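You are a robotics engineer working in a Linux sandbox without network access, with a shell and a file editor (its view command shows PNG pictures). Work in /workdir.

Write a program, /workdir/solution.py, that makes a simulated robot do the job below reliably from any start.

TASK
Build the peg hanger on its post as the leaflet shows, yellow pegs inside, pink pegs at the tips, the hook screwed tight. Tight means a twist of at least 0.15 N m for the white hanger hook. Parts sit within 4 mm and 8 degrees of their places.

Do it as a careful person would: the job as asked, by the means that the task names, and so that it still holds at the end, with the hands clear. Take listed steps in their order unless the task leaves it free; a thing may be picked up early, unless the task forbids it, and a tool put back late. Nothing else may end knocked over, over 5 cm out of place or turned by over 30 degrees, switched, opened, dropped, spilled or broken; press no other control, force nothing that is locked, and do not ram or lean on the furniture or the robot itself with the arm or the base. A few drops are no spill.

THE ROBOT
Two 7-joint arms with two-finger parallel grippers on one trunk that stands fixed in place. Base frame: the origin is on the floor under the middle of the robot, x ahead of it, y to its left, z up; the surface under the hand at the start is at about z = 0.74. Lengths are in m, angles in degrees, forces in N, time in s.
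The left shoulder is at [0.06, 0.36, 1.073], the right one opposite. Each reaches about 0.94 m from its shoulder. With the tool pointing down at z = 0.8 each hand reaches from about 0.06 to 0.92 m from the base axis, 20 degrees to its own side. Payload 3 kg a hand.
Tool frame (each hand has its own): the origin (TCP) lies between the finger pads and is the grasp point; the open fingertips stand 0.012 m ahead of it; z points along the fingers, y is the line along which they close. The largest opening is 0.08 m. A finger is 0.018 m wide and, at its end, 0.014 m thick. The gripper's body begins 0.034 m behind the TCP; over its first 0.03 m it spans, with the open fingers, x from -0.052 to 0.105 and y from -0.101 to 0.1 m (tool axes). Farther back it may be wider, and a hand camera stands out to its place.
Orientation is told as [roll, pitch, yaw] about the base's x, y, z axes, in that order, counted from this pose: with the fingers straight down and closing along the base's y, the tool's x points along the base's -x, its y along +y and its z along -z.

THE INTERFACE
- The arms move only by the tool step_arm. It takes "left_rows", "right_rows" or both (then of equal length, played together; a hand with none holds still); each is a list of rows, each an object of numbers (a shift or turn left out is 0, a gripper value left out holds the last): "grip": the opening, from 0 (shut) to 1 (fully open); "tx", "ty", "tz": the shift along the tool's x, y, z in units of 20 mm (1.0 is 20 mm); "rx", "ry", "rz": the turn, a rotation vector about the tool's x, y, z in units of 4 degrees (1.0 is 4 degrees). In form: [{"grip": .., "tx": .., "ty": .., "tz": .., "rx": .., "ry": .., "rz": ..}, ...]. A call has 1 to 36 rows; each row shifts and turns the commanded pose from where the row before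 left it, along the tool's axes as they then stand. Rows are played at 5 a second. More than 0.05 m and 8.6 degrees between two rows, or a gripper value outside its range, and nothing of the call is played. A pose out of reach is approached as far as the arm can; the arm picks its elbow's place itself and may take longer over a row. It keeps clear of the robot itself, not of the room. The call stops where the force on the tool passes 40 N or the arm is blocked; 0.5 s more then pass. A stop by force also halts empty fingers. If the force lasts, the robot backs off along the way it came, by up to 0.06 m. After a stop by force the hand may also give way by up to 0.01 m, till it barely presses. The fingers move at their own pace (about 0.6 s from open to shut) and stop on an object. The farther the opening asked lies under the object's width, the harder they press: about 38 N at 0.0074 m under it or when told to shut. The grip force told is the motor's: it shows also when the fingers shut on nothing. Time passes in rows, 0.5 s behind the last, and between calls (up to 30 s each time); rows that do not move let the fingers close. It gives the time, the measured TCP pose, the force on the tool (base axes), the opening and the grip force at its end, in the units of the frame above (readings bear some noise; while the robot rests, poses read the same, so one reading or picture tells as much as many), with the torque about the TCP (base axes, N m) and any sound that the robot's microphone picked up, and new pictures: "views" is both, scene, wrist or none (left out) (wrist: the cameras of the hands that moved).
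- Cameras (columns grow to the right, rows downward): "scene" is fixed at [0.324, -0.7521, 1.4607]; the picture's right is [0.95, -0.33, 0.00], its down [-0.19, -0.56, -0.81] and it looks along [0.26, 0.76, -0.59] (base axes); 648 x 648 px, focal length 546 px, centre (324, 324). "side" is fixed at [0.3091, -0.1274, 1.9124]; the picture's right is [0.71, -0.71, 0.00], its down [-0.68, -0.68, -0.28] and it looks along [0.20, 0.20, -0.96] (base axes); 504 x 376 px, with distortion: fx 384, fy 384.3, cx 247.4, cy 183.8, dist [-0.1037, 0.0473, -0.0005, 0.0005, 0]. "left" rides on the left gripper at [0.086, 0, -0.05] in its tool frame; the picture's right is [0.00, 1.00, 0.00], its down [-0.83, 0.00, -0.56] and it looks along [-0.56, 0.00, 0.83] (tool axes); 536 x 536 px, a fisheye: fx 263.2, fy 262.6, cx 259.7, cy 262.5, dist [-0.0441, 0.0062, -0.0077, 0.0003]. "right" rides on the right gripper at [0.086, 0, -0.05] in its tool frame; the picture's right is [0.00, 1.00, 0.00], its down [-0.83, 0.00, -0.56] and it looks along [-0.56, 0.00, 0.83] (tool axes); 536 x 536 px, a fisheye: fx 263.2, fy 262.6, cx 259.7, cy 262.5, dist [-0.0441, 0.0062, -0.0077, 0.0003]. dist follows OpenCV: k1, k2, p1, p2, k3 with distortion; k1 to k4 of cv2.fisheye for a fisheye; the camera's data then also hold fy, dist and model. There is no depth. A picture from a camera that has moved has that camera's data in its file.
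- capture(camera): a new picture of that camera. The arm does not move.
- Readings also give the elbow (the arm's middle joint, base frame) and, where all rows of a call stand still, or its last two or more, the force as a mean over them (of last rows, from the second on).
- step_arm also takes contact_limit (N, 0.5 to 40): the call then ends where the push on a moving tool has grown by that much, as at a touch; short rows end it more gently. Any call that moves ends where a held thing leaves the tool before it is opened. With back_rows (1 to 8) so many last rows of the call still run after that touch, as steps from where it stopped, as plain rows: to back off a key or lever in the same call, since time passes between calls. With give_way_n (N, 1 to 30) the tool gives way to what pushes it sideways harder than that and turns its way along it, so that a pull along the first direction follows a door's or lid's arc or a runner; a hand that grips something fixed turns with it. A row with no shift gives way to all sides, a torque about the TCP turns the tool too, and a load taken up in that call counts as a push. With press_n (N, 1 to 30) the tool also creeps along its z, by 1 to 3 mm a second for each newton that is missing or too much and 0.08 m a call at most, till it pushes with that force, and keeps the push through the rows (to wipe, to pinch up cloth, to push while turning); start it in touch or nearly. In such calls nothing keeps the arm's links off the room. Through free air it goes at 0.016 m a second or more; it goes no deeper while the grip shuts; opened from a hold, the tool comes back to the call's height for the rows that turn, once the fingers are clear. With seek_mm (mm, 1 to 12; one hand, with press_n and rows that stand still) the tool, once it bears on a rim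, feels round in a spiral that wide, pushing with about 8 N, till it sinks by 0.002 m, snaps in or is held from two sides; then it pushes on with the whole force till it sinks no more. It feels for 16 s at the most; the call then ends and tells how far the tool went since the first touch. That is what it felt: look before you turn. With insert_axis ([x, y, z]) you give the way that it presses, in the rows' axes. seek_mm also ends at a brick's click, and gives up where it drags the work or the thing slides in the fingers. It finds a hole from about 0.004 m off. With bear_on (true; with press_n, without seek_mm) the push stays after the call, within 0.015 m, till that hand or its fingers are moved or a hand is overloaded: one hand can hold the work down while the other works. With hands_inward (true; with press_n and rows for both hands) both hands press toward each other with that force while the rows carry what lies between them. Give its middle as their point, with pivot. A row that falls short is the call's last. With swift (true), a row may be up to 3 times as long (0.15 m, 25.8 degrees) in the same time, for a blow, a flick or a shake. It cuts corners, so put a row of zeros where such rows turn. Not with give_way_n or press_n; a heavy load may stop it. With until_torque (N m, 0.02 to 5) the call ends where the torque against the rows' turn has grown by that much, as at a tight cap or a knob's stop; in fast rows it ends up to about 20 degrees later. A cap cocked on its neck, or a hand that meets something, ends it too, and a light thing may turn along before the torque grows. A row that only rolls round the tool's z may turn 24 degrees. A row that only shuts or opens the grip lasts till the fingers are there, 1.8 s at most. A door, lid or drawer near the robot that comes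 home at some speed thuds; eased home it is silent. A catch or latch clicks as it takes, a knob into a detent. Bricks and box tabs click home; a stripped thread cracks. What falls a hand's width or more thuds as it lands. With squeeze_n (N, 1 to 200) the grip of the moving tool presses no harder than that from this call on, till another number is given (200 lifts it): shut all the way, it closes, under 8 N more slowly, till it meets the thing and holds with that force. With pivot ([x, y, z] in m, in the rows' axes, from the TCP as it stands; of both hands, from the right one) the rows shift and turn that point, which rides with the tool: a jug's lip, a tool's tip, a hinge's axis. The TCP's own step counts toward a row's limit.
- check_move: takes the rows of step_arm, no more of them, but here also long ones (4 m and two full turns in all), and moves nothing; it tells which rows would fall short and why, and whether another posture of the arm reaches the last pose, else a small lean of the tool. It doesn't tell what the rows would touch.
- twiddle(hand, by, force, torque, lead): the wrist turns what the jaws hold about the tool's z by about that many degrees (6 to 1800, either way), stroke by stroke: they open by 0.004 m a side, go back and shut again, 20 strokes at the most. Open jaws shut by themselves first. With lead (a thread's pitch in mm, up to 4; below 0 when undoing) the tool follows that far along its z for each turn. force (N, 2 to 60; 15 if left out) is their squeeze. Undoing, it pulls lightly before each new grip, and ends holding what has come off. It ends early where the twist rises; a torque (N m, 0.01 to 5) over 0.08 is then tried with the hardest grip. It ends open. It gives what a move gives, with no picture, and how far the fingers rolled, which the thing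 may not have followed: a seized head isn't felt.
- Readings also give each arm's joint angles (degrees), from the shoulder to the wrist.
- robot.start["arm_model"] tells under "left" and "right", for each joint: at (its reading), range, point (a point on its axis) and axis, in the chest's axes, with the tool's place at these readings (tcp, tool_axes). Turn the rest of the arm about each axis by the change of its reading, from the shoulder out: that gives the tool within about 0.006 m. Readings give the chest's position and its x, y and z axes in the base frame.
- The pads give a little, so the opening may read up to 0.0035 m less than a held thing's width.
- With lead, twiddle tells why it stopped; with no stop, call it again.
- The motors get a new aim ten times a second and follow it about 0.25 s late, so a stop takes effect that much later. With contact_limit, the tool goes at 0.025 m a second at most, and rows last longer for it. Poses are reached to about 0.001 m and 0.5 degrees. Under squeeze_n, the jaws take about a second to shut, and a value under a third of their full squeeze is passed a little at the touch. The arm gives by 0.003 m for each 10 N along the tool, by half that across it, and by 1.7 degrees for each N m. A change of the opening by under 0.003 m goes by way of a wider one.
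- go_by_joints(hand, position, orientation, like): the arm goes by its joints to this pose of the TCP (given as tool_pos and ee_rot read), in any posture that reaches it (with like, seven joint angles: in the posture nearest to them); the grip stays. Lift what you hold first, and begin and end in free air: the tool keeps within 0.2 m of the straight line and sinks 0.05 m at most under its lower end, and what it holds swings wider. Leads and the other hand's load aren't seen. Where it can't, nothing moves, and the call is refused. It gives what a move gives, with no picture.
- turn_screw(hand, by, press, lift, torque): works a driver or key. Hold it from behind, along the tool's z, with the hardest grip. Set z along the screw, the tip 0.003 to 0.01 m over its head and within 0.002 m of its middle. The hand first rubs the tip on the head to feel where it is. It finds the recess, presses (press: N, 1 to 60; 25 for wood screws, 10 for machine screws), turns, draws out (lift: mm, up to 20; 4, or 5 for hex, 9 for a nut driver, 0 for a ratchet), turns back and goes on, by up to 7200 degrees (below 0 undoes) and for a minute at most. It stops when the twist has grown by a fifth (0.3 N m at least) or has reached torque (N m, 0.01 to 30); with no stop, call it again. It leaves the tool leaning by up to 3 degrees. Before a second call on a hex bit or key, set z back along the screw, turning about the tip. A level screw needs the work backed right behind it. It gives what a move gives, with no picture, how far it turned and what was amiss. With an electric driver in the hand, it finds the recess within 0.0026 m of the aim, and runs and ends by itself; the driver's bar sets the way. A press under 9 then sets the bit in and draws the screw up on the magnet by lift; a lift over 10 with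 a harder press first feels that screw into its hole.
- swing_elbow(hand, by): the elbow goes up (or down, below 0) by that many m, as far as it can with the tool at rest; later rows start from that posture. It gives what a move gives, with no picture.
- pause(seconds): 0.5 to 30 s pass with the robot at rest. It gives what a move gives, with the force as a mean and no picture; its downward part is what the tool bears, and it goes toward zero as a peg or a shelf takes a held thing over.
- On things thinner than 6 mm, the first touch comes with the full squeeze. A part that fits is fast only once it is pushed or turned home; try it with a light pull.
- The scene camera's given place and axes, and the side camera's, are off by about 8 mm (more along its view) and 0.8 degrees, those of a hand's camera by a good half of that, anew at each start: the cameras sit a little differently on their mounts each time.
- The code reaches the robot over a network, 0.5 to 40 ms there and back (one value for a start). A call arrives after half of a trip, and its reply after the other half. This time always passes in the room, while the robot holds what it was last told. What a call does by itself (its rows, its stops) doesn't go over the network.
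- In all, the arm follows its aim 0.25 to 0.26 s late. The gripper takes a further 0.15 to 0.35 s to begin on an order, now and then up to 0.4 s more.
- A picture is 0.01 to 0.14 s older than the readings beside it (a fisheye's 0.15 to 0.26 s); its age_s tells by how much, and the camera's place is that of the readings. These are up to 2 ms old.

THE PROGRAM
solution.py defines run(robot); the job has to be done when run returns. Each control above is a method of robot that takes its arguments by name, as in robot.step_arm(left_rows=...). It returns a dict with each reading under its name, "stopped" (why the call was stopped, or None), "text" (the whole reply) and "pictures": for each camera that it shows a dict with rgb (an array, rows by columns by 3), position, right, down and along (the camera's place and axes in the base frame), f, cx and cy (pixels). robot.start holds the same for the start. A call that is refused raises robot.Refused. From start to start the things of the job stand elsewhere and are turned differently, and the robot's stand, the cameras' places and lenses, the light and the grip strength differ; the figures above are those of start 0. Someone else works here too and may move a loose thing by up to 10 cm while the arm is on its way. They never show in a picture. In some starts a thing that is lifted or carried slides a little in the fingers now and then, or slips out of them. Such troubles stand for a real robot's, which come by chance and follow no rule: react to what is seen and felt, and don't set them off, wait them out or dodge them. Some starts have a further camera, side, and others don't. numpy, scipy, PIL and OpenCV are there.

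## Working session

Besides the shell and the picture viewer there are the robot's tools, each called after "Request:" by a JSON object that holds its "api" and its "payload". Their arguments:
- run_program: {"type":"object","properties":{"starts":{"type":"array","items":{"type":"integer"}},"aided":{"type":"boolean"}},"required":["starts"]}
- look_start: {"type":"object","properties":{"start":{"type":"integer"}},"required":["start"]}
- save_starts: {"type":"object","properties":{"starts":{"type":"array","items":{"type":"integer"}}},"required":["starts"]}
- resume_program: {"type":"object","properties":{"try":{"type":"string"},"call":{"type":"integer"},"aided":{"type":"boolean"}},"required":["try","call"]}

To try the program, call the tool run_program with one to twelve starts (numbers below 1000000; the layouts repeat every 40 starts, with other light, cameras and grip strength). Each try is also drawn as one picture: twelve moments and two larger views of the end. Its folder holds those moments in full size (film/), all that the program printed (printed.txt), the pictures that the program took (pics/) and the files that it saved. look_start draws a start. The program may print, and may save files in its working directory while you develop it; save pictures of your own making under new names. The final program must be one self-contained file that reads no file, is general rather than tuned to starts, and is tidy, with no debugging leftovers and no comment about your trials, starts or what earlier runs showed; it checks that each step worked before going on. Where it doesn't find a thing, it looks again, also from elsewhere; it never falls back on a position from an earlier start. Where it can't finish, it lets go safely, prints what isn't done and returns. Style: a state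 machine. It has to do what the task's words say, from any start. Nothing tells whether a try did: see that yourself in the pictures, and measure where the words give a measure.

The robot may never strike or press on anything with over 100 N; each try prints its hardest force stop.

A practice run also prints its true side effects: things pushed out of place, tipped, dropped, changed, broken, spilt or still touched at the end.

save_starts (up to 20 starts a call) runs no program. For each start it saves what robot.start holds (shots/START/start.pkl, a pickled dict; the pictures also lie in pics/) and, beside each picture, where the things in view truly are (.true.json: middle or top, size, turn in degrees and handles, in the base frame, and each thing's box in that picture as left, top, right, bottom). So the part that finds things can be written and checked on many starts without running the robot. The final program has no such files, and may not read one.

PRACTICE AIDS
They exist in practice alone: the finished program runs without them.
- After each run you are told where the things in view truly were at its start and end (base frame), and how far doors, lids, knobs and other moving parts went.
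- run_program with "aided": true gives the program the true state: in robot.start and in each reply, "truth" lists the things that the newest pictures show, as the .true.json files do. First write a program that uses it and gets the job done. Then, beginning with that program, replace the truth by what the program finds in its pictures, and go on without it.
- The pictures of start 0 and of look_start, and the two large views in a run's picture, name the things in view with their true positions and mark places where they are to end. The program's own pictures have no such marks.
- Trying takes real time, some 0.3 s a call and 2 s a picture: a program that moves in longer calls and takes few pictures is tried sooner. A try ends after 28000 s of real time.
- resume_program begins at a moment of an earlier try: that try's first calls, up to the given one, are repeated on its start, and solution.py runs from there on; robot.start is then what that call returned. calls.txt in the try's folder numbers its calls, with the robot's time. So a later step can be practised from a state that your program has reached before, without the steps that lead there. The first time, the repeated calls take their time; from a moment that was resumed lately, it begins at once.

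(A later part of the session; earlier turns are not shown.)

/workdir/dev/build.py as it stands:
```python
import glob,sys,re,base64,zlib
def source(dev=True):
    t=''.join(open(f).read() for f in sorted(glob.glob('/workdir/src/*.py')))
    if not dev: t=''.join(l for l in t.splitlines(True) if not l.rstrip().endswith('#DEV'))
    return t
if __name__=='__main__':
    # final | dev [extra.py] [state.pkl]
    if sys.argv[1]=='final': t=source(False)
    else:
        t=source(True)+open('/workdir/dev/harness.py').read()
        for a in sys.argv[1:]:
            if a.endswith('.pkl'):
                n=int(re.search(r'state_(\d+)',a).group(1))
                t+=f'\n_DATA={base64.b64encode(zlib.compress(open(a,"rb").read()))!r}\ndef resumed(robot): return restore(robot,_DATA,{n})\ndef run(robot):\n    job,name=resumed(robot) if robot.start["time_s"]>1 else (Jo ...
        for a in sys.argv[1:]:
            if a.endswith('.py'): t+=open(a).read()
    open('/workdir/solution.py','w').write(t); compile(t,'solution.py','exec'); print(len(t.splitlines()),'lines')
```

```bash
cd /workdir; cat src/55_model.py
```

```text
# ---------------------------------------------------------------- what is where

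STEPS = {HUB: 1, ARM: 6, HOOK: 1, PEGS["yellow"]: 6, PEGS["pink"]: 6}
HOOK_LOOSE, HOOK_TIGHT = 47.2, 38.0
ON_HANGER = (0.7, 1, 0.5, 0.3, 0.5, 1.5)
SEATED = (1, 1, 1.5, 1, 2, 2)
LYING = (3, 3, 0.4, 0, 0, 3)
OVERTURNED = shift(z=20.9 * MM) @ turn(y=5.2) @ turn(x=180)
LEVELS = TABLE, TABLE + RACK_TOP * MM, TABLE + 105.4 * MM
ASLANT = 55
UNDER_HANGER = 0.21
LIFT = 0.06
PLACES = np.mgrid[0.43:0.76:0.04, -0.15:0.41:0.04].reshape(2, -1).T


class Seat:
    """A place on a parent. A part is engaged over the last stretch of its way down, the depth."""

    def __init__(self, parent, place, depth):
        self.parent, self.place, self.depth = parent, place, depth * MM

    @property
    def pose(self):
        return self.place if self.parent is None else self.parent.pose @ self.place

    def poses(self, shape):
        """The poses in which a part fits."""
        if self.parent is None:
            return [self.place]
        upright = shift(*spot(self.pose)) @ turn(z=yaw_of(self.pose))
        return [upright @ turn(z=yaw) for yaw in range(0, 360, 30 if shape is HOOK else shape.period)]

    def holds(self, part):
        """Whether a part is all the way in."""
        relative = inverse(self.pose) @ part.pose
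        return norm(spot(relative)[:2]) < 3 * MM and spot(relative)[2] < 3 * MM and lean_of(relative) < 6


class Bench:
    """The room, the post, the rack, the parts and their seats, as far as they are known.

    While the hanger is lifted off the post, it counts as one thing (aloft) and its parts keep their poses.
    """

    def __init__(self):
        self.walls, self.post, self.rack, self.aloft = np.array([2.0, 2.0]), None, None, None
        self.leaflets, self.parts, self.holes, self.ghosts = [], [], [], []
        self.seats = {shape: [] for shape in STEPS}

    def things(self, *but):
        everything = self.post, self.rack, self.aloft, *self.leaflets, *self.parts
        but = [*but, *self.hanger()] if self.aloft else but
        return [thing for thing in everything if thing is not None and thing not in but]

    def space(self, *but):
        return Space(self.walls, self.things(*but))

    def around(self, part):
        """The things that may hide some of a part."""
        return [thing for thing in self.things(part) if norm(thing.middle - part.middle) < 0.2]

    def built(self, shape):
        return [part for part in self.parts if part.shape is shape and part.seat in self.seats[shape]]

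    def hanger(self):
        return [part for shape in STEPS for part in self.built(shape)]

    def hanger_as_one(self):
        shape, pose = Shape("hanger", ARM.colour), self.built(HUB)[0].pose
        for part in self.hanger():
            shape.add(part.shape, inverse(pose) @ part.pose)
        return Part(shape, pose)

    def loose(self, shape):
        return [part for part in self.parts if part.shape is shape and part.seat not in self.seats[shape]]

    def vacant(self, seats):
        return [seat for seat in seats if all(part.seat is not seat for part in self.parts)]

    def spare_holes(self, shape):
        return self.vacant(self.holes) if shape in PEGS.values() else []

    def next_shape(self):
        return next((shape for shape, count in STEPS.items() if len(self.built(shape)) < count), None)

    def set_post(self, pose):
        self.post = Part(POST, pose)
        self.seats[HUB] = [Seat(self.post, shift(z=77.6 * MM) @ turn(z=30), SPIGOT_HEIGHT)]

    def set_rack(self, pose):
        self.rack = Part(RACK, pose)
        self.holes = [Seat(self.rack, hole, PEG_DEPTH) for hole in HOLES]

    def put(self, part, seat):
        """Notes where a part sits, and the seats that it offers once it is built in."""
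        part.seat = seat
        for seats in self.seats.values():
            seats[:] = [other for other in seats if other.parent is not part]
        if part in self.built(HUB):
            self.seats[ARM] = [Seat(part, turn(z=yaw) @ shift(36 * MM, 0, 18 * MM), 18) for yaw in range(0, 360, 60)]
            self.seats[HOOK] = [Seat(part, shift(z=HOOK_LOOSE * MM), 2.5)]
        if part in self.built(ARM):
            for colour, x in SLOTS.items():
                self.seats[PEGS[colour]].append(Seat(part, shift(x * MM, 0, 9.8 * MM), PEG_DEPTH))

    def move(self, part, pose):
        """Gives a part a new pose; what sits in it goes along."""
        for other in self.parts:
            if other.seat is not None and other.seat.parent is part:
                self.move(other, pose @ inverse(part.pose) @ other.pose)
        part.pose = pose

    def refit(self, part, views, spreads, least=SURE):
        """Corrects a part's pose from the views; returns whether they show it."""
        axes = shift(*spot(part.pose)) @ turn(z=yaw_of(part.pose))
        pose, match = fit(part.shape, part.pose, views, spreads, COARSE, self.around(part), axes, 3)
        log("  refit", part.shape.name, say(pose), "moved", np.round(np.multiply(apart(pose, part.pose), [1000, 1]), 1), "match", round(match, 2))  #DEV
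        if match > least:
            self.move(part, pose)
        return match > least

    def tell_side_up(self, arm, view):
        """An arm on its back looks much like an upright one; gives it the pose that matches better."""
        fits = [fit(ARM, pose, [view], LYING, COARSE, self.around(arm), shift(*spot(pose)), 1)
                for pose in (arm.pose, arm.pose @ OVERTURNED)]
        log("  side up", [round(match, 2) for _, match in fits])  #DEV
        if fits[1][1] > max(fits[0][1] + 0.04, SURE):
            arm.pose = fits[1][0]

    def rack_top(self):
        return rack_top_shape(tuple(not self.vacant([hole]) for hole in self.holes))

    def refit_rack(self, view):
        others = [thing for thing in self.around(self.rack) if thing.seat not in self.holes]
        pose, match = fit(self.rack_top(), self.rack.pose, [view], (3, 3, 0.3, 0, 0, 2), COARSE, others, rounds=3)
        log("  rack", say(pose), "moved", np.round(np.multiply(apart(pose, self.rack.pose), [1000, 1]), 1), "match", round(match, 2))  #DEV
        if match > 0.4:
            self.move(self.rack, pose)
        return match > 0.4

    def follow_hanger(self, view):
        """Notes how the hanger has turned in its play; returns by how much its tips stand turned counterclockwise."""
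        hub, arms = self.built(HUB)[0], self.built(ARM)
        sight = spot(view.camera) - spot(hub.pose)
        if sight[2] < 0.07 or norm(sight[:2]) > 0.3:
            return 0.0
        face = stacked(np.concatenate([oblong(4, 14, x) for x in (30, 42, 78, 90, 118)]), [9.8]) * MM
        points = carried(inverse(hub.pose), np.concatenate([carried(arm.pose, face) for arm in arms]))
        poses = [hub.pose @ turn(z=yaw) for yaw in np.arange(-9, 9.1, 0.5)]
        scores = [view.likeness("blue", view.project(carried(pose, points))[None]).sum() for pose in poses]
        before, tips = hub.pose, []
        self.move(hub, poses[gaussian_filter1d(scores, 1.5).argmax()])
        for arm in arms:
            pegs = [peg for peg in self.built(PEGS["pink"]) if peg.seat.parent is arm]
            if pegs and self.refit(pegs[0], [view], (2, 2, 0.5, 0.5, 0.5, 2), 0.6):
                tips.append(spot(pegs[0].pose))
            elif not pegs and self.refit(arm, [view], ON_HANGER, 0.6):
                tips.append(carried(arm.pose, [SLOTS["pink"] * MM, 0, 0]))
        if not tips:
            self.move(hub, before)
            return 0.0
        x, y, _ = carried(inverse(self.seats[HUB][0].pose), tips).T
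        log("  twist", np.round(wrapped(np.degrees(np.arctan2(y, x)), 60), 1))  #DEV
        return wrapped(np.degrees(np.arctan2(y, x)), 60).mean()

    def thread_left(self):
        """How far the hook still stands above the arms (mm)."""
        return (spot(self.built(HOOK)[0].pose) - spot(self.built(HUB)[0].pose))[2] / MM - HOOK_TIGHT

    def measure_room(self, left, right):
        """Finds the walls and the leaflets in the two hands' views from their lookouts."""
        self.walls = np.array([find_wall(right[-1], 0, np.arange(0.8, 1.3, 0.002), np.arange(-0.4, -0.08, 0.01)),
                               find_wall(left[-1], 1, np.arange(0.3, 0.8, 0.002), np.arange(0.5, 0.9, 0.01))])
        found = find_leaflet(left + right, -0.1, 0.3), find_leaflet(right, -0.9, -0.5)
        self.leaflets = [Part(LEAFLET, pose) for pose, _ in found]
        log("room", self.walls, [(say(pose), round(match, 2)) for pose, match in found])  #DEV

    def missing(self):
        """How many parts of each shape are not accounted for."""
        counts = {shape: count - sum(part.shape is shape for part in self.parts) for shape, count in STEPS.items()}
        return {shape: count for shape, count in counts.items() if count > 0}

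    def forget(self, part):
        """Strikes off a part that is not where it was thought to be, and what was thought to sit in it."""
        for other in [other for other in self.parts if other.seat is not None and other.seat.parent is part]:
            self.forget(other)
        self.put(part, None)
        self.parts.remove(part)

    def take_stock(self, views, place=None):
        """Adds what the views show of the rack and the missing parts: upright, or near a place in any pose."""
        low, high = (0.3, -0.5), np.minimum(self.walls - 0.02, 1.05)
        if self.rack is None:
            full = rack_top_shape((True,) * len(HOLES))
            found = [item for view in views for item in search(view, full, low, high, self.things())]
            if found:
                self.set_rack(max(found, key=first)[1])
        if self.built(HOOK):
            self.follow_hanger(views[-1])
        for hole in self.vacant(self.holes):
            shape = self.shows_peg(hole, views)
            if shape in self.missing() and place is None:
                self.parts.append(Part(shape, hole.pose, hole))
            elif shape in self.missing():
                self.read_seat(shape, hole, views)
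        for shape in self.missing():
            for seat in self.vacant(self.seats[shape]):
                self.read_seat(shape, seat, views)
        for shape, count in self.missing().items():
            if place is not None:
                self.admit(shape, search_around(views, shape, place, self.things(), LEVELS))
            elif shape not in PEGS.values():
                self.admit(shape, [item for view in views for item in search(view, shape, low, high, self.things(), most=count)])

    def shows_peg(self, seat, views):
        """The kind of peg whose head the views show over a hole or a slot, if any."""
        top = carried(seat.pose, stacked(np.r_[oblong(17, 11), oblong(17, 0), oblong(0, 11)], [9.6]) * MM)
        blinds = self.built(HOOK) + self.built(ARM)
        for view in sorted(views, key=lambda view: norm(spot(view.camera) - spot(seat.pose))):
            if view.shows(top).all() and not any(part.hides(top, spot(view.camera), 0.0).any() for part in blinds):
                pixels = view.project(top)[None]
                shares = {colour: view.likeness(colour, pixels).mean() for colour in PEGS}
                colour = max(shares, key=shares.get)
                return PEGS[colour] if shares[colour] > -0.4 else None
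        return None

    def read_seat(self, shape, seat, views):
        """Notes a part that is found to sit in its seat."""
        part = Part(shape, seat.pose)
        others = self.around(part)
        fits = [fit(shape, pose, views, SEATED, COARSE[1:], others) for pose in seat.poses(shape)[:6]]
        part.pose, match = max(fits, key=lambda item: item[1])
        log("  read seat", shape.name, round(match, 2))  #DEV
        if match > SURE + 0.1 and seat.holds(part) and shape in self.missing():
            self.parts.append(part)
            self.put(part, seat)

    def admit(self, shape, found):
        """Takes up the best of the finds that are neither known already nor known to be false."""
        for merit, pose in sorted(found, key=lambda item: -item[0]):
            part = Part(shape, pose)
            known = any(norm(part.middle - other.middle) < 0.025 for other in self.parts if other.shape is shape)
            doubts = sum(norm(part.middle - ghost.middle) < 0.005 for ghost in self.ghosts if ghost.shape is shape)
            if merit > 0.36 + 0.1 * doubts and not known and shape in self.missing():
                log("  found", shape.name, say(pose), round(merit, 2))  #DEV
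                self.parts.append(part)

    def find_rack(self, view):
        """Looks for the rack around its last place."""
        shape, middle = self.rack_top(), spot(self.rack.pose)
        others = [thing for thing in self.things(self.rack) if thing.seat not in self.holes]
        chart = Chart(view, shape.colour, middle[:2] - 0.3, middle[:2] + 0.3, TABLE, others)
        guesses = [chart.best_shift(shape, self.rack.pose @ turn(z=yaw), 0.13)[1] for yaw in range(-42, 43, 6)]
        pose, match = max((fit(shape, guess, [view], ON_TABLE, COARSE, others) for guess in guesses),
                          key=lambda item: item[1])
        log("  find rack", say(pose), round(match, 2))  #DEV
        if match > SURE:
            self.move(self.rack, pose)
        return match > SURE


# ---------------------------------------------------------------- what to move next

def tipped(part):
    return part.shape in (HUB, HOOK) and lean_of(part.pose) > ASLANT - 10


def setting_down(part):
    """How a part is put on the table.

    A peg lies, and an arm that has rolled over is stood on end. A hub or a hook that has
    tipped over is turned back far enough to settle upright by itself.
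    """
    if part.shape in PEGS.values():
        return max(part.shape.rests[:4], key=lambda rest: rest[2, :3] @ part.pose[2, :3])
    if part.shape is ARM and lean_of(part.pose) > 50 and abs(part.pose[2, 0]) < 0.7:
        return shift(z=10.4 * MM) @ turn(y=-90)
    if tipped(part):
        pose = turn(*unit(np.cross(part.pose[:3, 2], [0, 0, 1])) * (lean_of(part.pose) - ASLANT)) @ part.pose
        return raised(pose, -part.shape.bottom(pose))
    return EYE


class Planner:
    """Picks the hand, the part, the grasp and the seat for the next move."""

    def __init__(self, bench, hands):
        self.bench, self.both_hands, self.shunned = bench, hands, []

    @property
    def hands(self):
        return [hand for hand in self.both_hands if hand.load is None]

    def next_move(self, shape):
        """Parts that lie about go first, the nearest first; of the pegs' slots, the hardest to reach."""
        parts = sorted(self.bench.loose(shape), key=self.distance)
        seats = self.bench.vacant(self.bench.seats[shape])
        strays = [part for part in parts if part.seat is None]
        goals, outlets = seats + self.bench.spare_holes(shape), {}
        for part in strays:
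            move = self.direct([part], self.priced(goals, [part]))
            if move is None:
                outlets[part] = self.priced(goals, [part]) | self.onward([part], goals, self.table_seats(part))
                move = self.direct([part], outlets[part])
            if move:
                return self.rescue(move) or move
        if strays:
            return next(filter(None, (self.freeing(part, outlets[part]) for part in strays)), None)
        moves = [self.direct(parts, self.priced([seat], parts)) for seat in seats]
        for seat, move in zip(seats, moves):
            relay = move is None and self.direct(parts, self.onward(parts, [seat], self.bench.spare_holes(shape)))
            if relay:
                return relay
        return max(filter(None, moves), key=first, default=None)

    def distance(self, part):
        return norm(part.middle[:2] - self.bench.post.middle[:2])

    def direct(self, parts, prices, ignored=()):
        """The cheapest move of one of the parts to one of the seats for which there is a price."""
        if not (parts and prices):
            return None
        shape = parts[0].shape
        offers = [(0.5 * (not hand.active) + 4 * min(self.distance(part), 0.25), hand, part)
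                  for hand in self.hands for part in parts]
        goals = [(price, seat, pose) for seat, price in prices.items() for pose in seat.poses(shape)]
        return best_move(self.bench.walls, self.bench.things(*ignored), offers, goals, grasps_of(shape), self.shunned)

    def priced(self, seats, parts):
        """The seats, each with how much an arm in it would be in the way of the arms that still lie around."""
        others = [other for other in self.bench.loose(ARM) if other not in parts and parts[0].shape is ARM]
        return {seat: sum(4 * max(0.0, 1 - norm((other.middle - carried(seat.pose, ARM.middle))[:2]) / 0.2)
                          for other in others) for seat in seats}

    def onward(self, parts, seats, stops):
        """The stops from which such a part can be taken on to one of the seats, each with what that costs."""
        prices, ignored = self.priced(seats, parts), parts if len(parts) == 1 else ()
        moves = {stop: self.direct([Part(parts[0].shape, stop.pose)], prices, ignored) for stop in stops}
        return {stop: move.cost for stop, move in moves.items() if move}

    def graspable(self, shape, pose, space, effort=1.5):
        return any(space.crowding(hand, pose @ grasp.tool, grasp.width + SPARE_OPENING, pose) < effort
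                   for grasp in grasps_of(shape) for hand in self.hands if hand.strain(pose @ grasp.tool) < effort)

    def rescue(self, move):
        """A move or a drag that first gets a part out of a corner in which this move would shut it."""
        strays = [part for part in self.bench.parts if part.seat is None]
        placed = Part(move.part.shape, move.goal)
        for part in strays:
            if part is move.part or self.distance(part) > 0.3 or move.seat.parent is None:
                continue
            if self.graspable(part.shape, part.pose, Space(self.bench.walls, self.bench.things(part, move.part) + [placed])):
                continue
            stops = dict.fromkeys(self.table_seats(part), 0.0)
            rescue = self.direct([part], stops)
            if not rescue and not self.graspable(part.shape, part.pose, self.bench.space(*strays), np.inf):
                rescue = self.drag(part, stops)[0]
            if rescue:
                return rescue
        return None

    def freeing(self, part, outlets):
        """What frees a part that cannot be gripped: a drag or, where that bodes ill, lifting the hanger away."""
        drag, frees = self.drag(part, outlets)
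        tried = sum(norm(spot(tool) - part.middle) < 0.1 for tool in self.shunned)
        return drag if frees and tried < 2 and lean_of(drag.tool @ DOWN) < 35 else self.hoist(part) or drag

    def drag(self, part, outlets):
        """A way to shift a part along the table, and whether it frees the part for an outlet.

        It is the shortest that does so even if the part lags, else the one that does most to get it into the open.
        """
        space = self.bench.space(part)
        poses = [shift(*place - part.middle[:2]) @ part.pose for place in PLACES]
        opening = [carried(pose, part.shape.middle)[:2] for pose in poses
                   if space.part_gap(part.shape, pose) > 0.015 and self.graspable(part.shape, pose, space)] or PLACES[:1]
        options = []
        for drag in self.pulls(part, space):
            outcomes = [Part(part.shape, shift(*share * drag.step) @ part.pose) for share in (0.65, 0.9)]
            freed = [moved for moved in outcomes
                     if self.graspable(part.shape, moved.pose, space, 3) and self.direct([moved], outlets, [part])]
            if freed == outcomes:
                return drag, True
            remoteness = norm(opening - outcomes[1].middle[:2]).min() - 2 * min(self.distance(outcomes[1]), 0.2)
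            options.append((remoteness - 0.1 * len(freed), drag))
        return min(options, key=first, default=(0, None))[1], False

    def pulls(self, part, space):
        """The ways to pull a part with the shut fingers on its top, short ones first."""
        if part.shape.bottom(part.pose) > LEVELS[1] + 0.015:
            return
        least = min(3 * MM, space.part_gap(part.shape, part.pose) - MM)
        heading = turn(z=np.degrees(np.arctan2(*part.lengthwise[1::-1])))[:2, :2]
        steps = [heading @ way * length for length in (0.04, 0.07, 0.1, 0.02) for way in polygon(1, 16)]
        steps = [step for step in steps if (part.middle[:2] + step > (0.39, -0.3)).all()
                 and all(space.part_gap(part.shape, moved @ part.pose) >= least for moved in sweep(step))]
        presses = [(hand, tool) for tool in presses_on(part) for hand in self.hands
                   if hand.strain(tool) < np.inf and not shunning(tool, self.shunned)
                   and space.crowding(hand, tool, 0.0) < np.inf]
        for step in steps:
            for hand, tool in presses[::len(presses) // 200 + 1]:
                if all(space.crowding(hand, moved @ raised(tool, -7 * MM), 0.0) < np.inf for moved in sweep(step)):
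                    yield Drag(hand, part, tool, step)
                    break

    def hoist(self, part):
        """A move in which one hand lifts the hanger, so that the other can get at a part under it."""
        if not self.bench.built(ARM) or self.distance(part) > UNDER_HANGER or part.middle[2] > TABLE + 0.09:
            return None
        handle = (self.bench.built(HOOK) or self.bench.built(HUB))[0]
        offers = [(100 * max(0.0, norm((part.middle - helper.shoulder)[:2]) - 0.65), hand, handle)
                  for hand, helper in itertools.permutations(self.hands)]
        grasps = [grasp for grasp in grasps_of(handle.shape) if lean_of(grasp.tool @ DOWN) < 45 and grasp.width > 8 * MM]
        lifted = [(0.0, handle.seat, raised(handle.pose, LIFT - 0.04))]
        return best_move(self.bench.walls, self.bench.things(), offers, lifted, grasps, self.shunned)

    def clearing(self, shape):
        """While the hanger is aloft: a move or a drag that takes a part away from the post."""
        for part in self.bench.loose(shape):
            if part.seat is None and self.distance(part) < UNDER_HANGER:
                stops, holes = self.table_seats(part), self.bench.spare_holes(shape)
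                onward = self.onward([part], self.bench.vacant(self.bench.seats[shape]) + holes, stops)
                outlets = dict.fromkeys(stops, 30.0) | onward | dict.fromkeys(holes, 0.0)
                return self.direct([part], outlets) or self.drag(part, outlets)[0]
        return None

    def tow(self):
        """A move that pulls the rack, by one of its pegs, out from under the hanger's tips."""
        rack = self.bench.rack
        axis = carried(inverse(rack.pose), spot(self.bench.post.pose))
        away = (np.clip(axis, RACK.cloud.min(0), RACK.cloud.max(0)) - axis) @ rack.pose[:3, :3].T * [1, 1, 0]
        if norm(away) > 0.162:
            return None
        moves = []
        for peg in (part for part in self.bench.parts if part.seat in self.bench.holes):
            offset = peg.middle - rack.middle
            price = 40 * abs(np.cross(unit(away), offset)[2]) - 10 * unit(away) @ offset
            grasps = [grasp for grasp in grasps_of(peg.shape) if not grasp.drop]
            moves.append(best_move(self.bench.walls, self.bench.things(), [(price, hand, peg) for hand in self.hands],
                                   [(0.0, peg.seat, peg.pose)], grasps, self.shunned))
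        move = min(filter(None, moves), key=first, default=None)
        step = unit(away) * min(0.038, 0.185 - norm(away))
        return move and move._replace(tow=step)

    def way_out(self, hand, stops):
        """A move that puts the hand's load down in one of these seats, else on the table."""
        part, space = hand.load, self.bench.space(hand.load)
        grasp, moves = Grasp(inverse(hand.hold), hand.width, 0.0, 28 * MM), []
        for stop in stops + self.table_seats(part):
            for goal in stop.poses(part.shape):
                tool = raised(goal, min(grasp.drop, stop.depth) + 2 * MM) @ grasp.tool
                cost = space.crowding(hand, tool, hand.width + SPARE_OPENING, goal) + hand.strain(tool)
                cost += 5 * norm(spot(tool) - spot(hand.pose)) + shunning(tool, self.shunned) + 4 * (stop.parent is None)
                moves.append(Move(cost, hand, part, grasp, stop, goal))
        return min((move for move in moves if move.cost < np.inf), key=first, default=None)

    def table_seats(self, part):
        """A few roomy places on the table."""
        points = self.bench.space(part).points[:, :2]
        gaps = np.array([norm(points - place).min() for place in PLACES])
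        gaps = np.minimum(gaps, (self.bench.walls - PLACES).min(1) - 0.06)
        gaps = np.minimum(gaps, norm(PLACES - self.bench.post.middle[:2]) - UNDER_HANGER + 0.065)
        chosen = []
        for index in np.argsort(0.1 * abs(PLACES[:, 1] - 0.1) - np.minimum(gaps, 0.12)):
            if gaps[index] > 0.075 and len(chosen) < 4 and all(norm(PLACES[index] - other) > 0.09 for other in chosen):
                chosen.append(PLACES[index])
        rest = setting_down(part)
        rest = shift(*-carried(rest, part.shape.centre if tipped(part) else part.shape.middle)[:2]) @ rest
        return [Seat(None, shift(*place, TABLE) @ turn(z=yaw) @ rest, 0)
                for place in chosen for yaw in range(0, 360, 30)]
```

```bash
cd /workdir; cat src/50_plan.py
```

```text
# ---------------------------------------------------------------- the room

def find_wall(view, axis, along, across):
    """The foot of a wall: where the wood gives way to a bluer tone."""
    points = np.full((len(along), len(across), 3), TABLE)
    points[..., axis], points[..., 1 - axis] = along[:, None], across
    seen = view.shows(points.reshape(-1, 3)).reshape(points.shape[:2])
    rows = seen.mean(1) > 0.4
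    blue = np.percentile(np.where(seen, sample(view.tone, view.project(points))[..., 2], 9), 20, axis=1)[rows]
    wood = blue < (np.median(blue[:40]) + np.median(blue[-15:])) / 2
    return along[rows][wood].max() if wood.any() else along[-1]


def find_leaflet(views, low, high):
    """Where between two lines of y a leaflet stands, white within its edges and less so around them."""
    ring = np.concatenate([np.linspace(start, end, 10, False)
                           for start, end in zip(oblong(2, 2), np.roll(oblong(2, 2), 1, 0))])
    probes = np.concatenate([stacked(ring * np.add([148.5, 210], margin) + [148.5, 0], [0])
                             for margin in (-9, -22, 9, 22)])
    poses = [shift(x, y, TABLE) @ turn(z=yaw) for x in np.arange(0.74, 1.0, 0.012)
             for y in np.arange(low, high, 0.015) for yaw in range(-15, 16, 3)]
    points = np.array([carried(pose @ SHEET, probes * MM) for pose in poses])
    signs = np.repeat([1, -1], len(probes) // 2)
    scores = sum(view.likeness("white", view.project(points)) @ signs for view in views)
    return fit(LEAFLET, poses[scores.argmax()], views, (8, 8, 3, 0, 0, 2))


# ---------------------------------------------------------------- keeping clear

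HAND_BULK = np.array([[[-31, -104, -120], [31, 104, -60]], [[-56, -21, -88], [-28, 21, -43]],
                      [[72, -21, -89], [113, 21, -42]], [[28, -8, -103], [82, 8, -63]],
                      [[-47, -47, -260], [47, 47, -117]], [[-26, -96, -165], [26, 96, -117]]]) * MM
WRIST_RADIUS = 0.085
FINGERS = slice(-6, None)


@functools.cache
def hand_boxes(millimetres):
    """The hand as boxes; the last six are the fingers, with room to spare sideways."""
    boxes = np.r_[HAND_BULK, gripper_shape(millimetres * MM).boxes()]
    boxes[FINGERS] += np.array([[-1, -1, 0], [1, 1, 0]]) * MM
    return boxes


def backed(tool, pose, distance):
    """A tool pose on its way to a part in this pose: from above if both are fairly upright, else along the fingers."""
    return raised(tool, distance) if lean_of(pose) < 20 and lean_of(tool @ DOWN) < 45 else tool @ shift(z=-distance)


class Space:
    """The free space between the walls (x of the back one, y of the left one) and some things."""

    def __init__(self, walls, things):
        self.walls = walls
        self.points = np.concatenate([np.zeros((0, 3))] + [thing.points() for thing in things])

    def near(self, low, high):
        return self.points[((self.points > low - 0.03) & (self.points < high + 0.03)).all(1)]

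    def box_gaps(self, boxes, pose):
        """Each box's distance from the nearest thing or wall, and its height over the table."""
        middles = carried(pose, boxes.mean(1))
        spans = np.ptp(boxes, axis=1) / 2 @ abs(pose[:3, :3]).T
        low, high = middles - spans, middles + spans
        gaps = np.minimum((self.walls - high[:, :2]).min(1), 0.03)
        near = self.near(low.min(0), high.max(0))
        if len(near):
            local = carried(inverse(pose), near)
            outside = np.maximum(np.maximum(boxes[:, None, 0] - local, local - boxes[:, None, 1]), 0)
            gaps = np.minimum(gaps, np.sqrt(np.einsum("bpk,bpk->bp", outside, outside).min(1)))
        return gaps, low[:, 2] - TABLE

    def part_gap(self, shape, pose):
        """A part's distance from the nearest thing or wall."""
        corners = carried(pose, np.concatenate(shape.corners))
        near = carried(inverse(pose), self.near(corners.min(0), corners.max(0)))
        gaps = [(near @ normals.T - depths).max(1).min(initial=0.03) for normals, depths, _, _ in shape.solids]
        return min(*gaps, (self.walls - corners[:, :2]).min())

    def hand_gaps(self, hand, tool, opening):
        """The room around the fingers and around the rest of the hand."""
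        gaps = np.minimum(*self.box_gaps(hand_boxes(round(opening / MM)), tool))
        wrist = hand.wrist(tool)[0]
        around = min(*self.walls - wrist[:2], wrist[2] - TABLE, norm(self.points - wrist).min(initial=1)) - WRIST_RADIUS
        return gaps[FINGERS].min(), min(gaps[:-6].min(), around)

    def crowding(self, hand, tool, opening, pose=EYE):
        """What it costs to bring the tool to a part in this pose; infinite where it cannot be done."""
        least = 1.0
        for distance in (0, 0.02, 0.05, 0.08):
            passed = backed(tool, pose, distance)
            if hand.strain(passed) == np.inf:
                return np.inf
            fingers, body = self.hand_gaps(hand, passed, opening)
            least = min(least, body)
            if fingers < 0.5 * MM or least < 3 * MM:
                return np.inf
        return 3 * max(0.0, 1 - least / 0.012)

    def travel_gap(self, hand, tool, opening):
        gap = min(self.hand_gaps(hand, tool, opening))
        if hand.load is not None:
            shape, pose = hand.load.shape, tool @ hand.hold
            gap = min(gap, self.part_gap(shape, pose), shape.bottom(pose) - TABLE)
        return gap

    def route(self, hand, goal, opening):
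        """The corners of a free way from the hand's aim to a goal, with as wide a margin as there is."""
        start = hand.aim
        ends = [(end, self.travel_gap(hand, end, opening)) for end in (start, goal)]
        ends[1] = goal, max(ends[1][1], 2.5 * MM)
        least = min(0.2 * MM, ends[0][1])
        far = norm(spot(goal)[:2] - spot(start)[:2]) > 0.07
        ways = [out + back[::-1] for out in self.exits(hand, start, far) for back in self.exits(hand, goal, far)]
        ways.sort(key=lambda way: norm(np.diff([spot(pose) for pose in way], axis=0)).sum() + 0.02 * len(way))

        def passable(pose, margin):
            wanted = min([margin] + [gap - MM + 0.1 * apart(end, pose)[0] for end, gap in ends])
            return hand.within_reach(pose) and self.travel_gap(hand, pose, opening) >= max(wanted, least)

        def free(one, other, margin):
            key = one.tobytes(), other.tobytes(), margin
            if key not in checked:
                checked[key] = all(passable(pose, margin) for pose in hand.line(one, other, 0.015, 10)[::-1])
            return checked[key]

        checked = {}
        for margin, way in itertools.product((0.012, 0.006, 0.003), ways):
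            legs = sorted(zip(way, way[1:]), key=lambda leg: norm(spot(leg[0]) - spot(leg[1])))
            if all(free(*leg, margin) for leg in legs):
                return way[1:]
        raise Setback(f"no free way for the {hand.side} hand")

    def exits(self, hand, pose, far):
        """Short ways out of a pose: straight up, or first to one side."""
        lowest = self.box_gaps(hand_boxes(0), pose)[1].min() - 0.025
        if hand.load is not None:
            lowest = min(lowest, hand.load.shape.bottom(pose @ hand.hold) - TABLE)
        least = max(0.0, 0.08 - lowest) if far else 0.0
        ways = [[pose, raised(pose, least + more)] if least + more else [pose]
                for more in (0, 0.025, 0.05, 0.08, 0.12, 0.18)]
        for step in polygon(1, 6):
            near, aside = shift(*0.025 * step) @ pose, shift(*0.13 * step) @ pose
            ways += [[pose, side, raised(side, least + more)] for side in (near, aside) for more in (0.03, 0.12)]
            ways.append([pose, raised(pose, least + 0.05), raised(aside, least + 0.12)])
        behind = pose @ shift(z=-0.08)
        return ways + [[pose, behind, raised(behind, least + more)] for more in (0, 0.08)]


# ---------------------------------------------------------------- grasps

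Grasp = collections.namedtuple("Grasp", "tool width cost drop", defaults=[0.0])
Move = collections.namedtuple("Move", "cost hand part grasp seat goal tow", defaults=[None])
Drag = collections.namedtuple("Drag", "hand part tool step")
SPARE_OPENING = 11 * MM
TILTS = 0, 10, -10, 20, -20, 30, -30, 40, -40


def tip_depth(tilt):
    """How far the fingertips reach below the grasp point (mm)."""
    return 12 * np.cos(np.radians(tilt)) + 9.5 * abs(np.sin(np.radians(tilt)))


def from_above(x, z, heading, tilt, width, cost=0.0):
    tool = shift(x * MM, 0, z * MM) @ turn(z=heading) @ DOWN @ turn(y=tilt)
    return Grasp(tool, width * MM, cost + abs(tilt) / 15 + (tilt / 40) ** 2)


def slanting(floor, side, heading, tilt, width, cost):
    """A grasp whose fingertips keep off two planes: one at a height, and one to the side that they point to."""
    sine, cosine = abs(np.sin(np.radians(tilt))), np.cos(np.radians(tilt))
    tips = shift(np.sign(tilt) * (1.5 - side + 9.5 * cosine) * MM, 0, (floor + 9.5 * sine) * MM)
    return Grasp(turn(z=heading) @ tips @ DOWN @ turn(y=tilt) @ shift(z=-12 * MM), width * MM, cost)


def lying_peg_grasp(heading, tilt):
    """A slanting grasp of a peg's head that keeps the fingers off the table; the peg is let go half way in."""
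    width, half = (20.2, 7) if heading % 180 else (14, 10.1)
    return slanting(-4.7, half, heading, tilt, width, 6 + abs(abs(tilt) - 45) / 10)._replace(drop=28 * MM)


def shank_grasp(side, x, heading, tilt):
    """A grasp across the shank of a peg that lies on one of its sides, to lay it down elsewhere."""
    width, half = (13, 4.25) if side % 180 else (8.5, 6.3)
    grasp = from_above(x, 1.5 - half + tip_depth(tilt), heading, tilt, width, 9)
    return grasp._replace(tool=turn(z=side) @ turn(y=90) @ grasp.tool)


def rolled_arm_grasp(roll, x, heading, tilt):
    """A slanting grasp of an arm that lies on its side or its back, to stand it on end."""
    width, half = (9.8, 8) if roll % 180 else (16, 4.9)
    grasp = from_above(x, 1.5 - half + tip_depth(tilt), heading, tilt, width, 2)
    return grasp._replace(tool=shift(z=4.9 * MM) @ turn(x=roll) @ grasp.tool)


def all_round(shape, grasps, step):
    """The grasps turned in steps about the shape's axis, but for those in which the hand would hit the shape."""
    space = Space(np.full(2, np.inf), [Part(shape, EYE)])
    turned = [grasp._replace(tool=turn(z=yaw) @ grasp.tool) for grasp in grasps for yaw in range(0, 360, step)]
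    return [grasp for grasp in turned
            if space.box_gaps(hand_boxes(round((grasp.width + SPARE_OPENING) / MM)), grasp.tool)[0].min() > 0]


def hub_grasps():
    """By the pin or by a tab; from the side for a hub that lies upside down."""
    pin = [from_above(0, floor + tip_depth(tilt), 0, tilt, 11.4, cost)
           for floor, cost in ((36.5, 0), (40, 4)) for tilt in TILTS]
    tabs = [from_above(36, 20 + tip_depth(tilt), heading, tilt, 6, 3) for heading in (0, 180) for tilt in TILTS]
    sideways = [from_above(44, 32, heading, sign * tilt, 6, 3)
                for heading, sign in ((0, 1), (180, -1)) for tilt in (90, 104)]
    return all_round(HUB, pin, 20) + all_round(HUB, tabs + sideways, 60)


def arm_grasps():
    bar = [from_above(x, 1.5 + tip_depth(tilt), heading, tilt, 16, (x - 25) / 50 + 0.5 * (heading == 0))
           for x in (25, 45, 70, 95, 112) for heading in (0, 180) for tilt in TILTS]
    socket = [from_above(0.1, 11.3 + tip_depth(tilt), heading, tilt, 21, 1.5)
              for heading in (90, 270) for tilt in TILTS]
    sideways = [slanting(10.8, 8, heading, sign * tilt, 21, 5) for heading in (90, 270) for sign in (1, -1)
                for tilt in (35, 45, 55)]
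    return bar + socket + sideways + [rolled_arm_grasp(roll, 88, heading, sign * tilt) for roll in (90, 180, 270)
                                      for heading, sign in ((0, 1), (180, -1)) for tilt in (15, 25, 40)]


def hook_grasps():
    """By the ring's wire or across the ring; by the boss or the disc for a hook that lies on its side."""
    steep = -95, -80, -65, 65, 80, 95
    wire = [from_above(0, RING, 0, tilt, 8.7) for tilt in TILTS + steep]
    wire = [grasp._replace(tool=grasp.tool @ shift(z=-21.5 * MM)) for grasp in wire]
    ring = [from_above(0, RING + 2, 90, tilt, 50.1, 3) for tilt in TILTS + steep]
    boss = [from_above(4 * np.sign(tilt), 6.5 + tip_depth(tilt), 0, tilt, 30) for tilt in (-68, 68)]
    disc = [Grasp(shift(37 * MM, 0, 2.2 * MM) @ turn(y=-90) @ turn(z=roll), 4.4 * MM, 2.0) for roll in (90, -90)]
    return all_round(HOOK, wire + ring, 180) + all_round(HOOK, boss + disc, 20)


def peg_grasps():
    """By the head or the shank. For a slot with little room, the peg is let go before it is home."""
    headings = 0, 90, 180, 270
    head = [from_above(0, 1.3 + tip_depth(tilt), heading, tilt, *((20.2, 2.5) if heading % 180 else (14, 0)))
            for heading in headings for tilt in range(-30, 31, 5)]
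    early = [grasp._replace(cost=grasp.cost + drop / 9, drop=drop * MM) for grasp in head for drop in (18, 36)]
    lying = [lying_peg_grasp(heading, sign * tilt)
             for heading in headings for sign in (1, -1) for tilt in (30, 40, 50, 60, 75, 90)]
    shank = [shank_grasp(*choice) for choice in itertools.product(headings, (15, 27, 42), (0, 180), (0, 25, -25, 45, -45))]
    return head + early + lying + shank


@functools.cache
def grasps_of(shape):
    return {HUB: hub_grasps, ARM: arm_grasps, HOOK: hook_grasps}.get(shape, peg_grasps)()


def presses_on(part):
    """Tool poses in which the shut fingertips hover just over the top of a part, the best first."""
    points, way = part.points(), part.lengthwise
    choices = np.random.default_rng(0).uniform([-35, -0.46, -9, 0], [60, 0.46, 9, 360], (8000, 4))
    for tilt, share, side, heading in sorted(choices, key=lambda choice: norm(choice[:3] / [30, 0.3, 9])):
        place = part.middle + share * np.ptp(points @ way) * way
        place[2] = points[norm((points - place)[:, :2]) < 0.017, 2].max(initial=place[2]) + 3 * MM
        tip = np.array([-np.clip(tilt, -9, 9), side, 12]) * MM
        yield shift(*place) @ turn(z=heading) @ DOWN @ turn(y=tilt) @ shift(*-tip)


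def sweep(step):
    """The shifts along a step on the table, the farthest first."""
    return [shift(*step * share) for share in np.linspace(1, 0, int(norm(step) / 0.012) + 2)]


def shunning(tool, shunned):
    """The surcharge for a tool pose that is like those at which something went wrong."""
    return sum(2.0 for other in shunned if norm(spot(tool) - spot(other)) < 0.012 and apart(tool, other)[1] < 16)


def best_move(walls, things, offers, goals, grasps, shunned):
    """The cheapest way for one hand to take one of the offered parts to one of the goals.

    Offers are (cost, hand, part) and goals are (cost, seat, pose of the part).
    """
    options = []
    for (price, hand, part), grasp in itertools.product(offers, grasps):
        taking = price + grasp.cost + hand.strain(part.pose @ grasp.tool)
        if taking < np.inf:
            options += [Move(taking + cost + hand.strain(goal @ grasp.tool), hand, part, grasp, seat, goal)
                        for cost, seat, goal in goals if seat.parent is None or lean_of(grasp.tool @ DOWN) < 62]
    spaces = {part: Space(walls, [thing for thing in things if thing is not part]) for _, _, part in offers}
    known, best = {}, None

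    def crowding(move, pose):
        tool = pose @ move.grasp.tool
        key = move.hand, tool.tobytes()
        if key not in known:
            known[key] = spaces[move.part].crowding(move.hand, tool, move.grasp.width + SPARE_OPENING, pose)
            known[key] += shunning(tool, shunned)
        return known[key]

    for move in sorted(options, key=lambda move: move.cost):
        bound = np.inf if best is None else best.cost
        if move.cost >= bound:
            break
        cost = move.cost + crowding(move, move.part.pose)
        if cost < bound:
            cost += crowding(move, raised(move.goal, min(move.grasp.drop, move.seat.depth)))
            best = move._replace(cost=cost) if cost < bound else best
    return best
```

```bash
cd /workdir; d=runs/032_start122; ls $d | head -30; grep -n -E "c(9[4-9][0-9]|1[01][0-9][0-9]) " $d/log.txt | grep -E "SETBACK|DROP|\] (drag|move|choose|hoist|rehang|give_up|find_hanger)|found|dragged|hanger" | cut -c1-170 | tail -40; tail -5 $d/printed.txt
```

```text
calls.txt
film
film.png
log.txt
pics
printed.txt
solution.py
state_0000_survey.pkl
state_0014_calibrate.pkl
state_0032_calibrate.pkl
state_0051_approach.pkl
state_0051_choose.pkl
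state_0051_search.pkl
state_0055_grasp.pkl
state_0060_carry.pkl
state_0061_insert.pkl
state_0072_release.pkl
state_0076_approach.pkl
state_0076_choose.pkl
state_0076_search.pkl
state_0080_grasp.pkl
state_0086_carry.pkl
state_0088_recover.pkl
state_0089_search.pkl
state_0098_approach.pkl
state_0098_choose.pkl
state_0098_search.pkl
state_0101_grasp.pkl
state_0107_carry.pkl
state_0108_insert.pkl
927:[1856.1 c1040 v136] move right hook [660.2  50.2 855.2] [19.4 -0.1 -0.1] -> [660.2  50.2 875.2] [19.4 -0.1 -0.1] cost 9.9 grasp [ 0.   0.  91.2] [180.   0. 180.]
929:[1888.1 c1043 v137]   refit hook [660.2  49.4 855.1] [19.4 -0.1 -0.1] moved [0.8 0. ] match 0.77
944:[1937.8 c1065 v138] STATE find_hanger 08:31:22
945:[1940.7 c1068 v139]   refit arm [689.8  31.2 836.1] [-30.8  -0.1   0.5] moved [0.5 0.2] match 0.84
946:[1940.7 c1068 v139]   refit arm [659.2  13.5 835.4] [-90.5   0.7   0.3] moved [0.6 0.2] match 0.82
947:[1940.7 c1068 v139]   refit arm [660.7  86.2 835.8] [89.2  0.1 -0.3] moved [0.5 0.1] match 0.84
948:[1940.7 c1068 v139]   refit arm [628.6  32.3 835.7] [-150.6    0.6    0.2] moved [0.5 0.2] match 0.86
949:[1940.7 c1068 v139]   refit arm [691.7  67.  836.4] [29.6  0.3  0. ] moved [0.2 0.2] match 0.73
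950:[1940.7 c1068 v139]   refit arm [629.   68.4 836. ] [149.7   0.5  -0.3] moved [0.4 0.1] match 0.85
952:[1940.7 c1068 v139]   hanger [0.2 0.1 0.5] [-1.2 -0.1 -0.1] 0.85
955:[1940.7 c1068 v139] move right hook [660.2  49.4 855.1] [19.4 -0.1 -0.1] -> [660.2  49.4 875.1] [19.4 -0.1 -0.1] cost 9.9 grasp [ 0.   0.  91.2] [180.   0. 180.]
957:[1973.4 c1071 v140]   refit hook [660.2  49.7 854.9] [19.3 -0.1 -0.1] moved [0.4 0.1] match 0.78
973:[2025.5 c1092 v141] STATE find_hanger 08:34:41
974:[2027.7 c1095 v142]   refit arm [690.2  31.6 836.2] [-30.7  -0.2   0.5] moved [0.6 0.2] match 0.89
975:[2027.7 c1095 v142]   refit arm [659.6  14.1 835.4] [-90.4   0.9   0.3] moved [0.7 0.2] match 0.89
976:[2027.7 c1095 v142]   refit arm [661.2  86.5 836. ] [89.1 -0.1 -0.3] moved [0.6 0.2] match 0.86
977:[2027.7 c1095 v142]   refit arm [629.   33.  835.7] [-150.5    0.6    0.2] moved [0.8 0.1] match 0.83
978:[2027.7 c1095 v142]   refit arm [692.1  67.4 836.7] [29.7  0.2  0. ] moved [0.7 0.1] match 0.67
979:[2027.7 c1095 v142]   refit arm [629.3  69.2 835.9] [149.5   0.7  -0.4] moved [0.8 0.3] match 0.86
981:[2027.7 c1095 v142]   hanger [0.3 0.1 0.6] [-1.2 -0.2 -0.1] 0.86
984:[2027.7 c1095 v142] move right hook [660.2  49.7 854.9] [19.3 -0.1 -0.1] -> [660.2  49.7 874.9] [19.3 -0.1 -0.1] cost 9.9 grasp [ 0.   0.  91.2] [180.   0. 180.]
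986:[2059.9 c1098 v143]   refit hook [660.6  50.  854.7] [19.6 -0.1 -0.1] moved [0.5 0.3] match 0.71
1001:[2111.4 c1120 v144] STATE find_hanger 08:37:59
1002:[2114.2 c1123 v145]   refit arm [690.2  31.5 836.2] [-30.8  -0.1   0.5] moved [0.1 0.2] match 0.89
1003:[2114.2 c1123 v145]   refit arm [659.5  14.  835.4] [-90.4   0.9   0.4] moved [0.2 0.1] match 0.79
1004:[2114.2 c1123 v145]   refit arm [661.2  86.3 835.9] [89.1 -0.  -0.3] moved [0.2 0.1] match 0.84
1005:[2114.2 c1123 v145]   refit arm [628.8  32.9 835.5] [-150.5    0.7    0.2] moved [0.2 0.1] match 0.85
1006:[2114.2 c1123 v145]   refit arm [692.1  67.4 836.7] [29.6  0.3  0. ] moved [0.  0.1] match 0.69
1007:[2114.2 c1123 v145]   refit arm [629.1  69.2 835.8] [149.5   0.8  -0.4] moved [0.2 0.2] match 0.75
1009:[2114.2 c1123 v145]   hanger [0.2 0.1 0.6] [-1.2 -0.1 -0.2] 0.82
1012:[2114.2 c1123 v145] move right hook [660.6  50.  854.7] [19.6 -0.1 -0.1] -> [660.6  50.  874.7] [19.6 -0.1 -0.1] cost 9.9 grasp [ 0.   0.  91.2] [180.   0. 180.]
1014:[2146.4 c1126 v146]   refit hook [660.3  50.  854.6] [19.1 -0.1 -0.1] moved [0.3 0.4] match 0.78
1029:[2175.8 c1144 v147] STATE find_hanger 08:40:35
1030:[2177.9 c1147 v148]   refit arm [690.1  31.3 836.2] [-31.3  -0.1   0.5] moved [0.1 0.1] match 0.86
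1031:[2177.9 c1147 v148]   refit arm [659.3  14.  835.4] [-91.    0.8   0.4] moved [0.1 0.1] match 0.85
1032:[2177.9 c1147 v148]   refit arm [661.6  86.4 835.9] [88.6 -0.1 -0.3] moved [0.1 0.1] match 0.85
1033:[2177.9 c1147 v148]   refit arm [628.8  33.3 835.5] [-1.51e+02  7.00e-01  1.00e-01] moved [0.1 0.1] match 0.84
1034:[2177.9 c1147 v148]   refit arm [692.3  67.2 836.7] [28.9  0.4  0. ] moved [0.1 0.3] match 0.77
1035:[2177.9 c1147 v148]   refit arm [629.5  69.5 835.8] [149.    0.8  -0.4] moved [0.2 0.1] match 0.77
1037:[2177.9 c1147 v148]   hanger [0.2 0.1 0.6] [-1.7 -0.1 -0.1] 0.84
Setback: the yellow peg slipped out.
Setback: the yellow peg slipped out.
Setback: the pink peg slipped out.
There is no way to bring the next pink peg.
Not done: 6 x pink peg not placed
```

```bash
cd /workdir; cat dev/lib.py; cat dev/t38.py; cat dev/t58.py
```

```text
import sys,pickle,glob,json,time,types
sys.path.insert(0,'/workdir/dev')
import build
for _f in sorted(glob.glob('/workdir/src/*.py')): exec(compile(open(_f).read(),_f,'exec'))
def rpy_pose(p,rpy):
    T=shift(*p);T[:3,:3]=Rotation.from_euler('xyz',rpy,degrees=True).as_matrix();return T@DOWN
def fake(pic,read,h,mount=None,wood=None):
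    hand=types.SimpleNamespace(pose=rpy_pose(read[h+'_tool_pos'],read[h+'_ee_rot']),width=read[h+'_gripper_width'],mount=MOUNT if mount is None else mount,wood=wood,side=h)
    return View(pic,hand)
def start_views(k):
    s=pickle.load(open(f'/workdir/shots/{k}/start.pkl','rb'))
    return {h:fake(s['pictures'][h],s,h) for h in('left','right')}
def truth(k):
    out={}
    for f in glob.glob(f'/workdir/shots/{k}/pics/*.true.json'):
        for t in json.load(open(f))['things']: out[(t['name'],tuple(t['centre']))]=t
    return list(out.values())
def true_part(t):
    T=shift(*t['centre'])@turn(z=t['yaw']);n=t['name']
    if 'hub' in n: return Part(HUB,T@shift(z=-.025))
    if 'arm' in n: return Part(ARM,T@shift(-.0558,0,-.01))
    return Part(PEGS[n.split()[0]],T@shift(z=.0245))
def old_views(run):
    p=pickle.load(open('/workdir/dev/p0.pkl','rb'));out=[]
    for f in sorted(glob.glob(run+'/shot_*.pkl')):
        d=pickle.load(open(f,'rb'));h=d['cam']
        v=fake(d,d['read'],h,nudged(MOUNT,[p[h[0]+k] for k in 'xyzabc']));v.name=d['name'];out.append(v)
    return out
def overlay(view,shape,pose,size=440,pad=14,others=(),text=''):
    eye=carried(inverse(pose),spot(view.camera));P,T=shape.outline(eye);W=carried(pose,P)
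    ok=~shape.hides(P,eye,-.15*MM)&view.shows(W)
    for o in others: ok&=~o.hides(W,spot(view.camera),0.)
    allp=view.project(W);uv=allp[ok];b=uv if len(uv) else allp
    c=(b.min(0)+b.max(0))/2;r=(b.max(0)-b.min(0)).max()/2+pad;k=size/2/r
    A=np.array([[-k,0,size/2+k*c[0]],[0,-k,size/2+k*c[1]]]);im=cv2.warpAffine(view.image[:,:,::-1].astype(np.uint8),A,(size,size),flags=cv2.INTER_CUBIC)
    for q in uv: cv2.circle(im,tuple(int(v) for v in (A[:,:2]@q+A[:,2])*16),18,(0,0,255) if shape.colour!='pink' else (0,255,0),-1,cv2.LINE_AA,4)
    cv2.putText(im,text,(4,16),0,.5,(0,0,0),3);cv2.putText(im,text,(4,16),0,.5,(0,255,0),1)
    return im
def grid(ims,n,f='/workdir/dev/a.png'):
    ims=list(ims)
    while len(ims)%n: ims.append(0*ims[0])
    cv2.imwrite(f,np.vstack([np.hstack(ims[i:i+n]) for i in range(0,len(ims),n)]))
def say(T): return f'{(spot(T)*1000).round(1)} {Rotation.from_matrix(T[:3,:3]).as_euler("ZYX",degrees=True).round(1)}'
def load_view(f,mount=None):
    d=pickle.load(open(f,'rb'));d['rgb']=cv2.imdecode(d['png'],1)
    hand=types.SimpleNamespace(pose=d['tool'],width=d['width'],mount=d['mount'] if mount is None else mount,wood=d['wood'],side=d['side'])
    return View(d,hand)
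def run_views(run): return [load_view(f) for f in sorted(glob.glob(run+'/view_*.pkl'))]
def plot(x,ys,ylim,title='',size=(220,200),marks=()):
    im=np.full((size[1],size[0],3),255,np.uint8);X=lambda v:(v-x[0])/(x[-1]-x[0])*size[0];Y=lambda v:(ylim[1]-v)/(ylim[1]-ylim[0])*size[1]
    cv2.line(im,(0,int(Y(0))),(size[0],int(Y(0))),(200,200,200));cv2.rectangle(im,(0,0),(size[0]-1,size[1]-1),(150,150,150))
    for m in marks: cv2.line(im,(int(X(m)),0),(int(X(m)),size[1]),(0,200,0))
    for y,c in zip(ys,((0,0,0),(0,0,255),(255,0,0),(0,160,0))):
        ok=np.isfinite(y);cv2.polylines(im,[np.int32(np.c_[X(np.asarray(x)),Y(np.asarray(y))][ok]*16)],False,c,1,cv2.LINE_AA,4)
    cv2.putText(im,title,(3,14),0,.45,(0,0,0),1);return im

LOG=[]
def log(*a): LOG.append(a)
def load_state(f):
    import io
    shapes={s.name:s for s in (POST,HUB,ARM,HOOK,RACK,LEAFLET,*PEGS.values())}
    class U(pickle.Unpickler):
        def persistent_load(self,p): return {'shape':shapes.get(p[1]),'rig':None,'view':None,'eye':EYE,'class':globals().get(p[1])}[p[0]]
    j=U(open(f,'rb')).load()[0];j.bench.__dict__.setdefault('aloft',None);j.planner.both_hands=j.hands;return j
def state_at(run,call):
    return load_state(max(f for f in glob.glob(run+'/state_*.pkl') if int(f.split('state_')[1][:4])<=call))
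def checkpoint(*a): pass
from lib import *
def show(m):
    if m is None: return 'NONE'
    if isinstance(m,Drag): return f'drag {m.hand.side} tilt {lean_of(m.tool@DOWN):.0f} at {say(m.tool)} step {(m.step*1e3).round()}'
    if m.part.seat is m.seat: return f'hoist {m.hand.side} by {m.part.shape.name} w{m.grasp.width*1e3:.0f} lean {lean_of(m.grasp.tool@DOWN):.0f} cost {m.cost:.1f}'
    return f'move {m.hand.side} cost {m.cost:.1f} grasp lean {lean_of(m.grasp.tool@DOWN):.0f} w{m.grasp.width*1e3:.0f} tool lean {lean_of(m.part.pose@m.grasp.tool@DOWN):.0f} -> '+('table' if m.seat.parent is None else m.seat.parent.shape.name)+say(m.goal)
if __name__=='__main__':
  for a in sys.argv[1:]:
    r,c=a.split(':');j=load_state(max(f for f in glob.glob(f'/workdir/runs/{r}/state_*choose.pkl') if int(f.split('state_')[1][:4])<=int(c)))
    b=j.bench;j.planner.shunned=[];sh=b.next_shape();t=time.time()
    print(a,sh.name,'post',say(b.post.pose),'rack',say(b.rack.pose),[say(p.pose) for p in b.loose(sh) if p.seat is None][:2])
    print('   ',show(j.planner.next_move(sh)),f'{time.time()-t:.0f}s',flush=True)
from lib import *
def crop(v,place,size=320,r=70):
    c=v.project(np.array([place]))[0];k=size/2/r
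    A=np.array([[-k,0,size/2+k*c[0]],[0,-k,size/2+k*c[1]]]);return cv2.warpAffine(v.image[:,:,::-1].astype(np.uint8),A,(size,size),flags=cv2.INTER_CUBIC)
if __name__=='__main__':
    run=sys.argv[1];ims=[]
    for a in sys.argv[2:]:
        n,x,y,z,r=map(float,a.split(','));ims.append(crop(load_view(f'/workdir/runs/{run}/view_{int(n):03d}.pkl'),np.array([x,y,z])/1e3,r=r))
    grid(ims,4)
```

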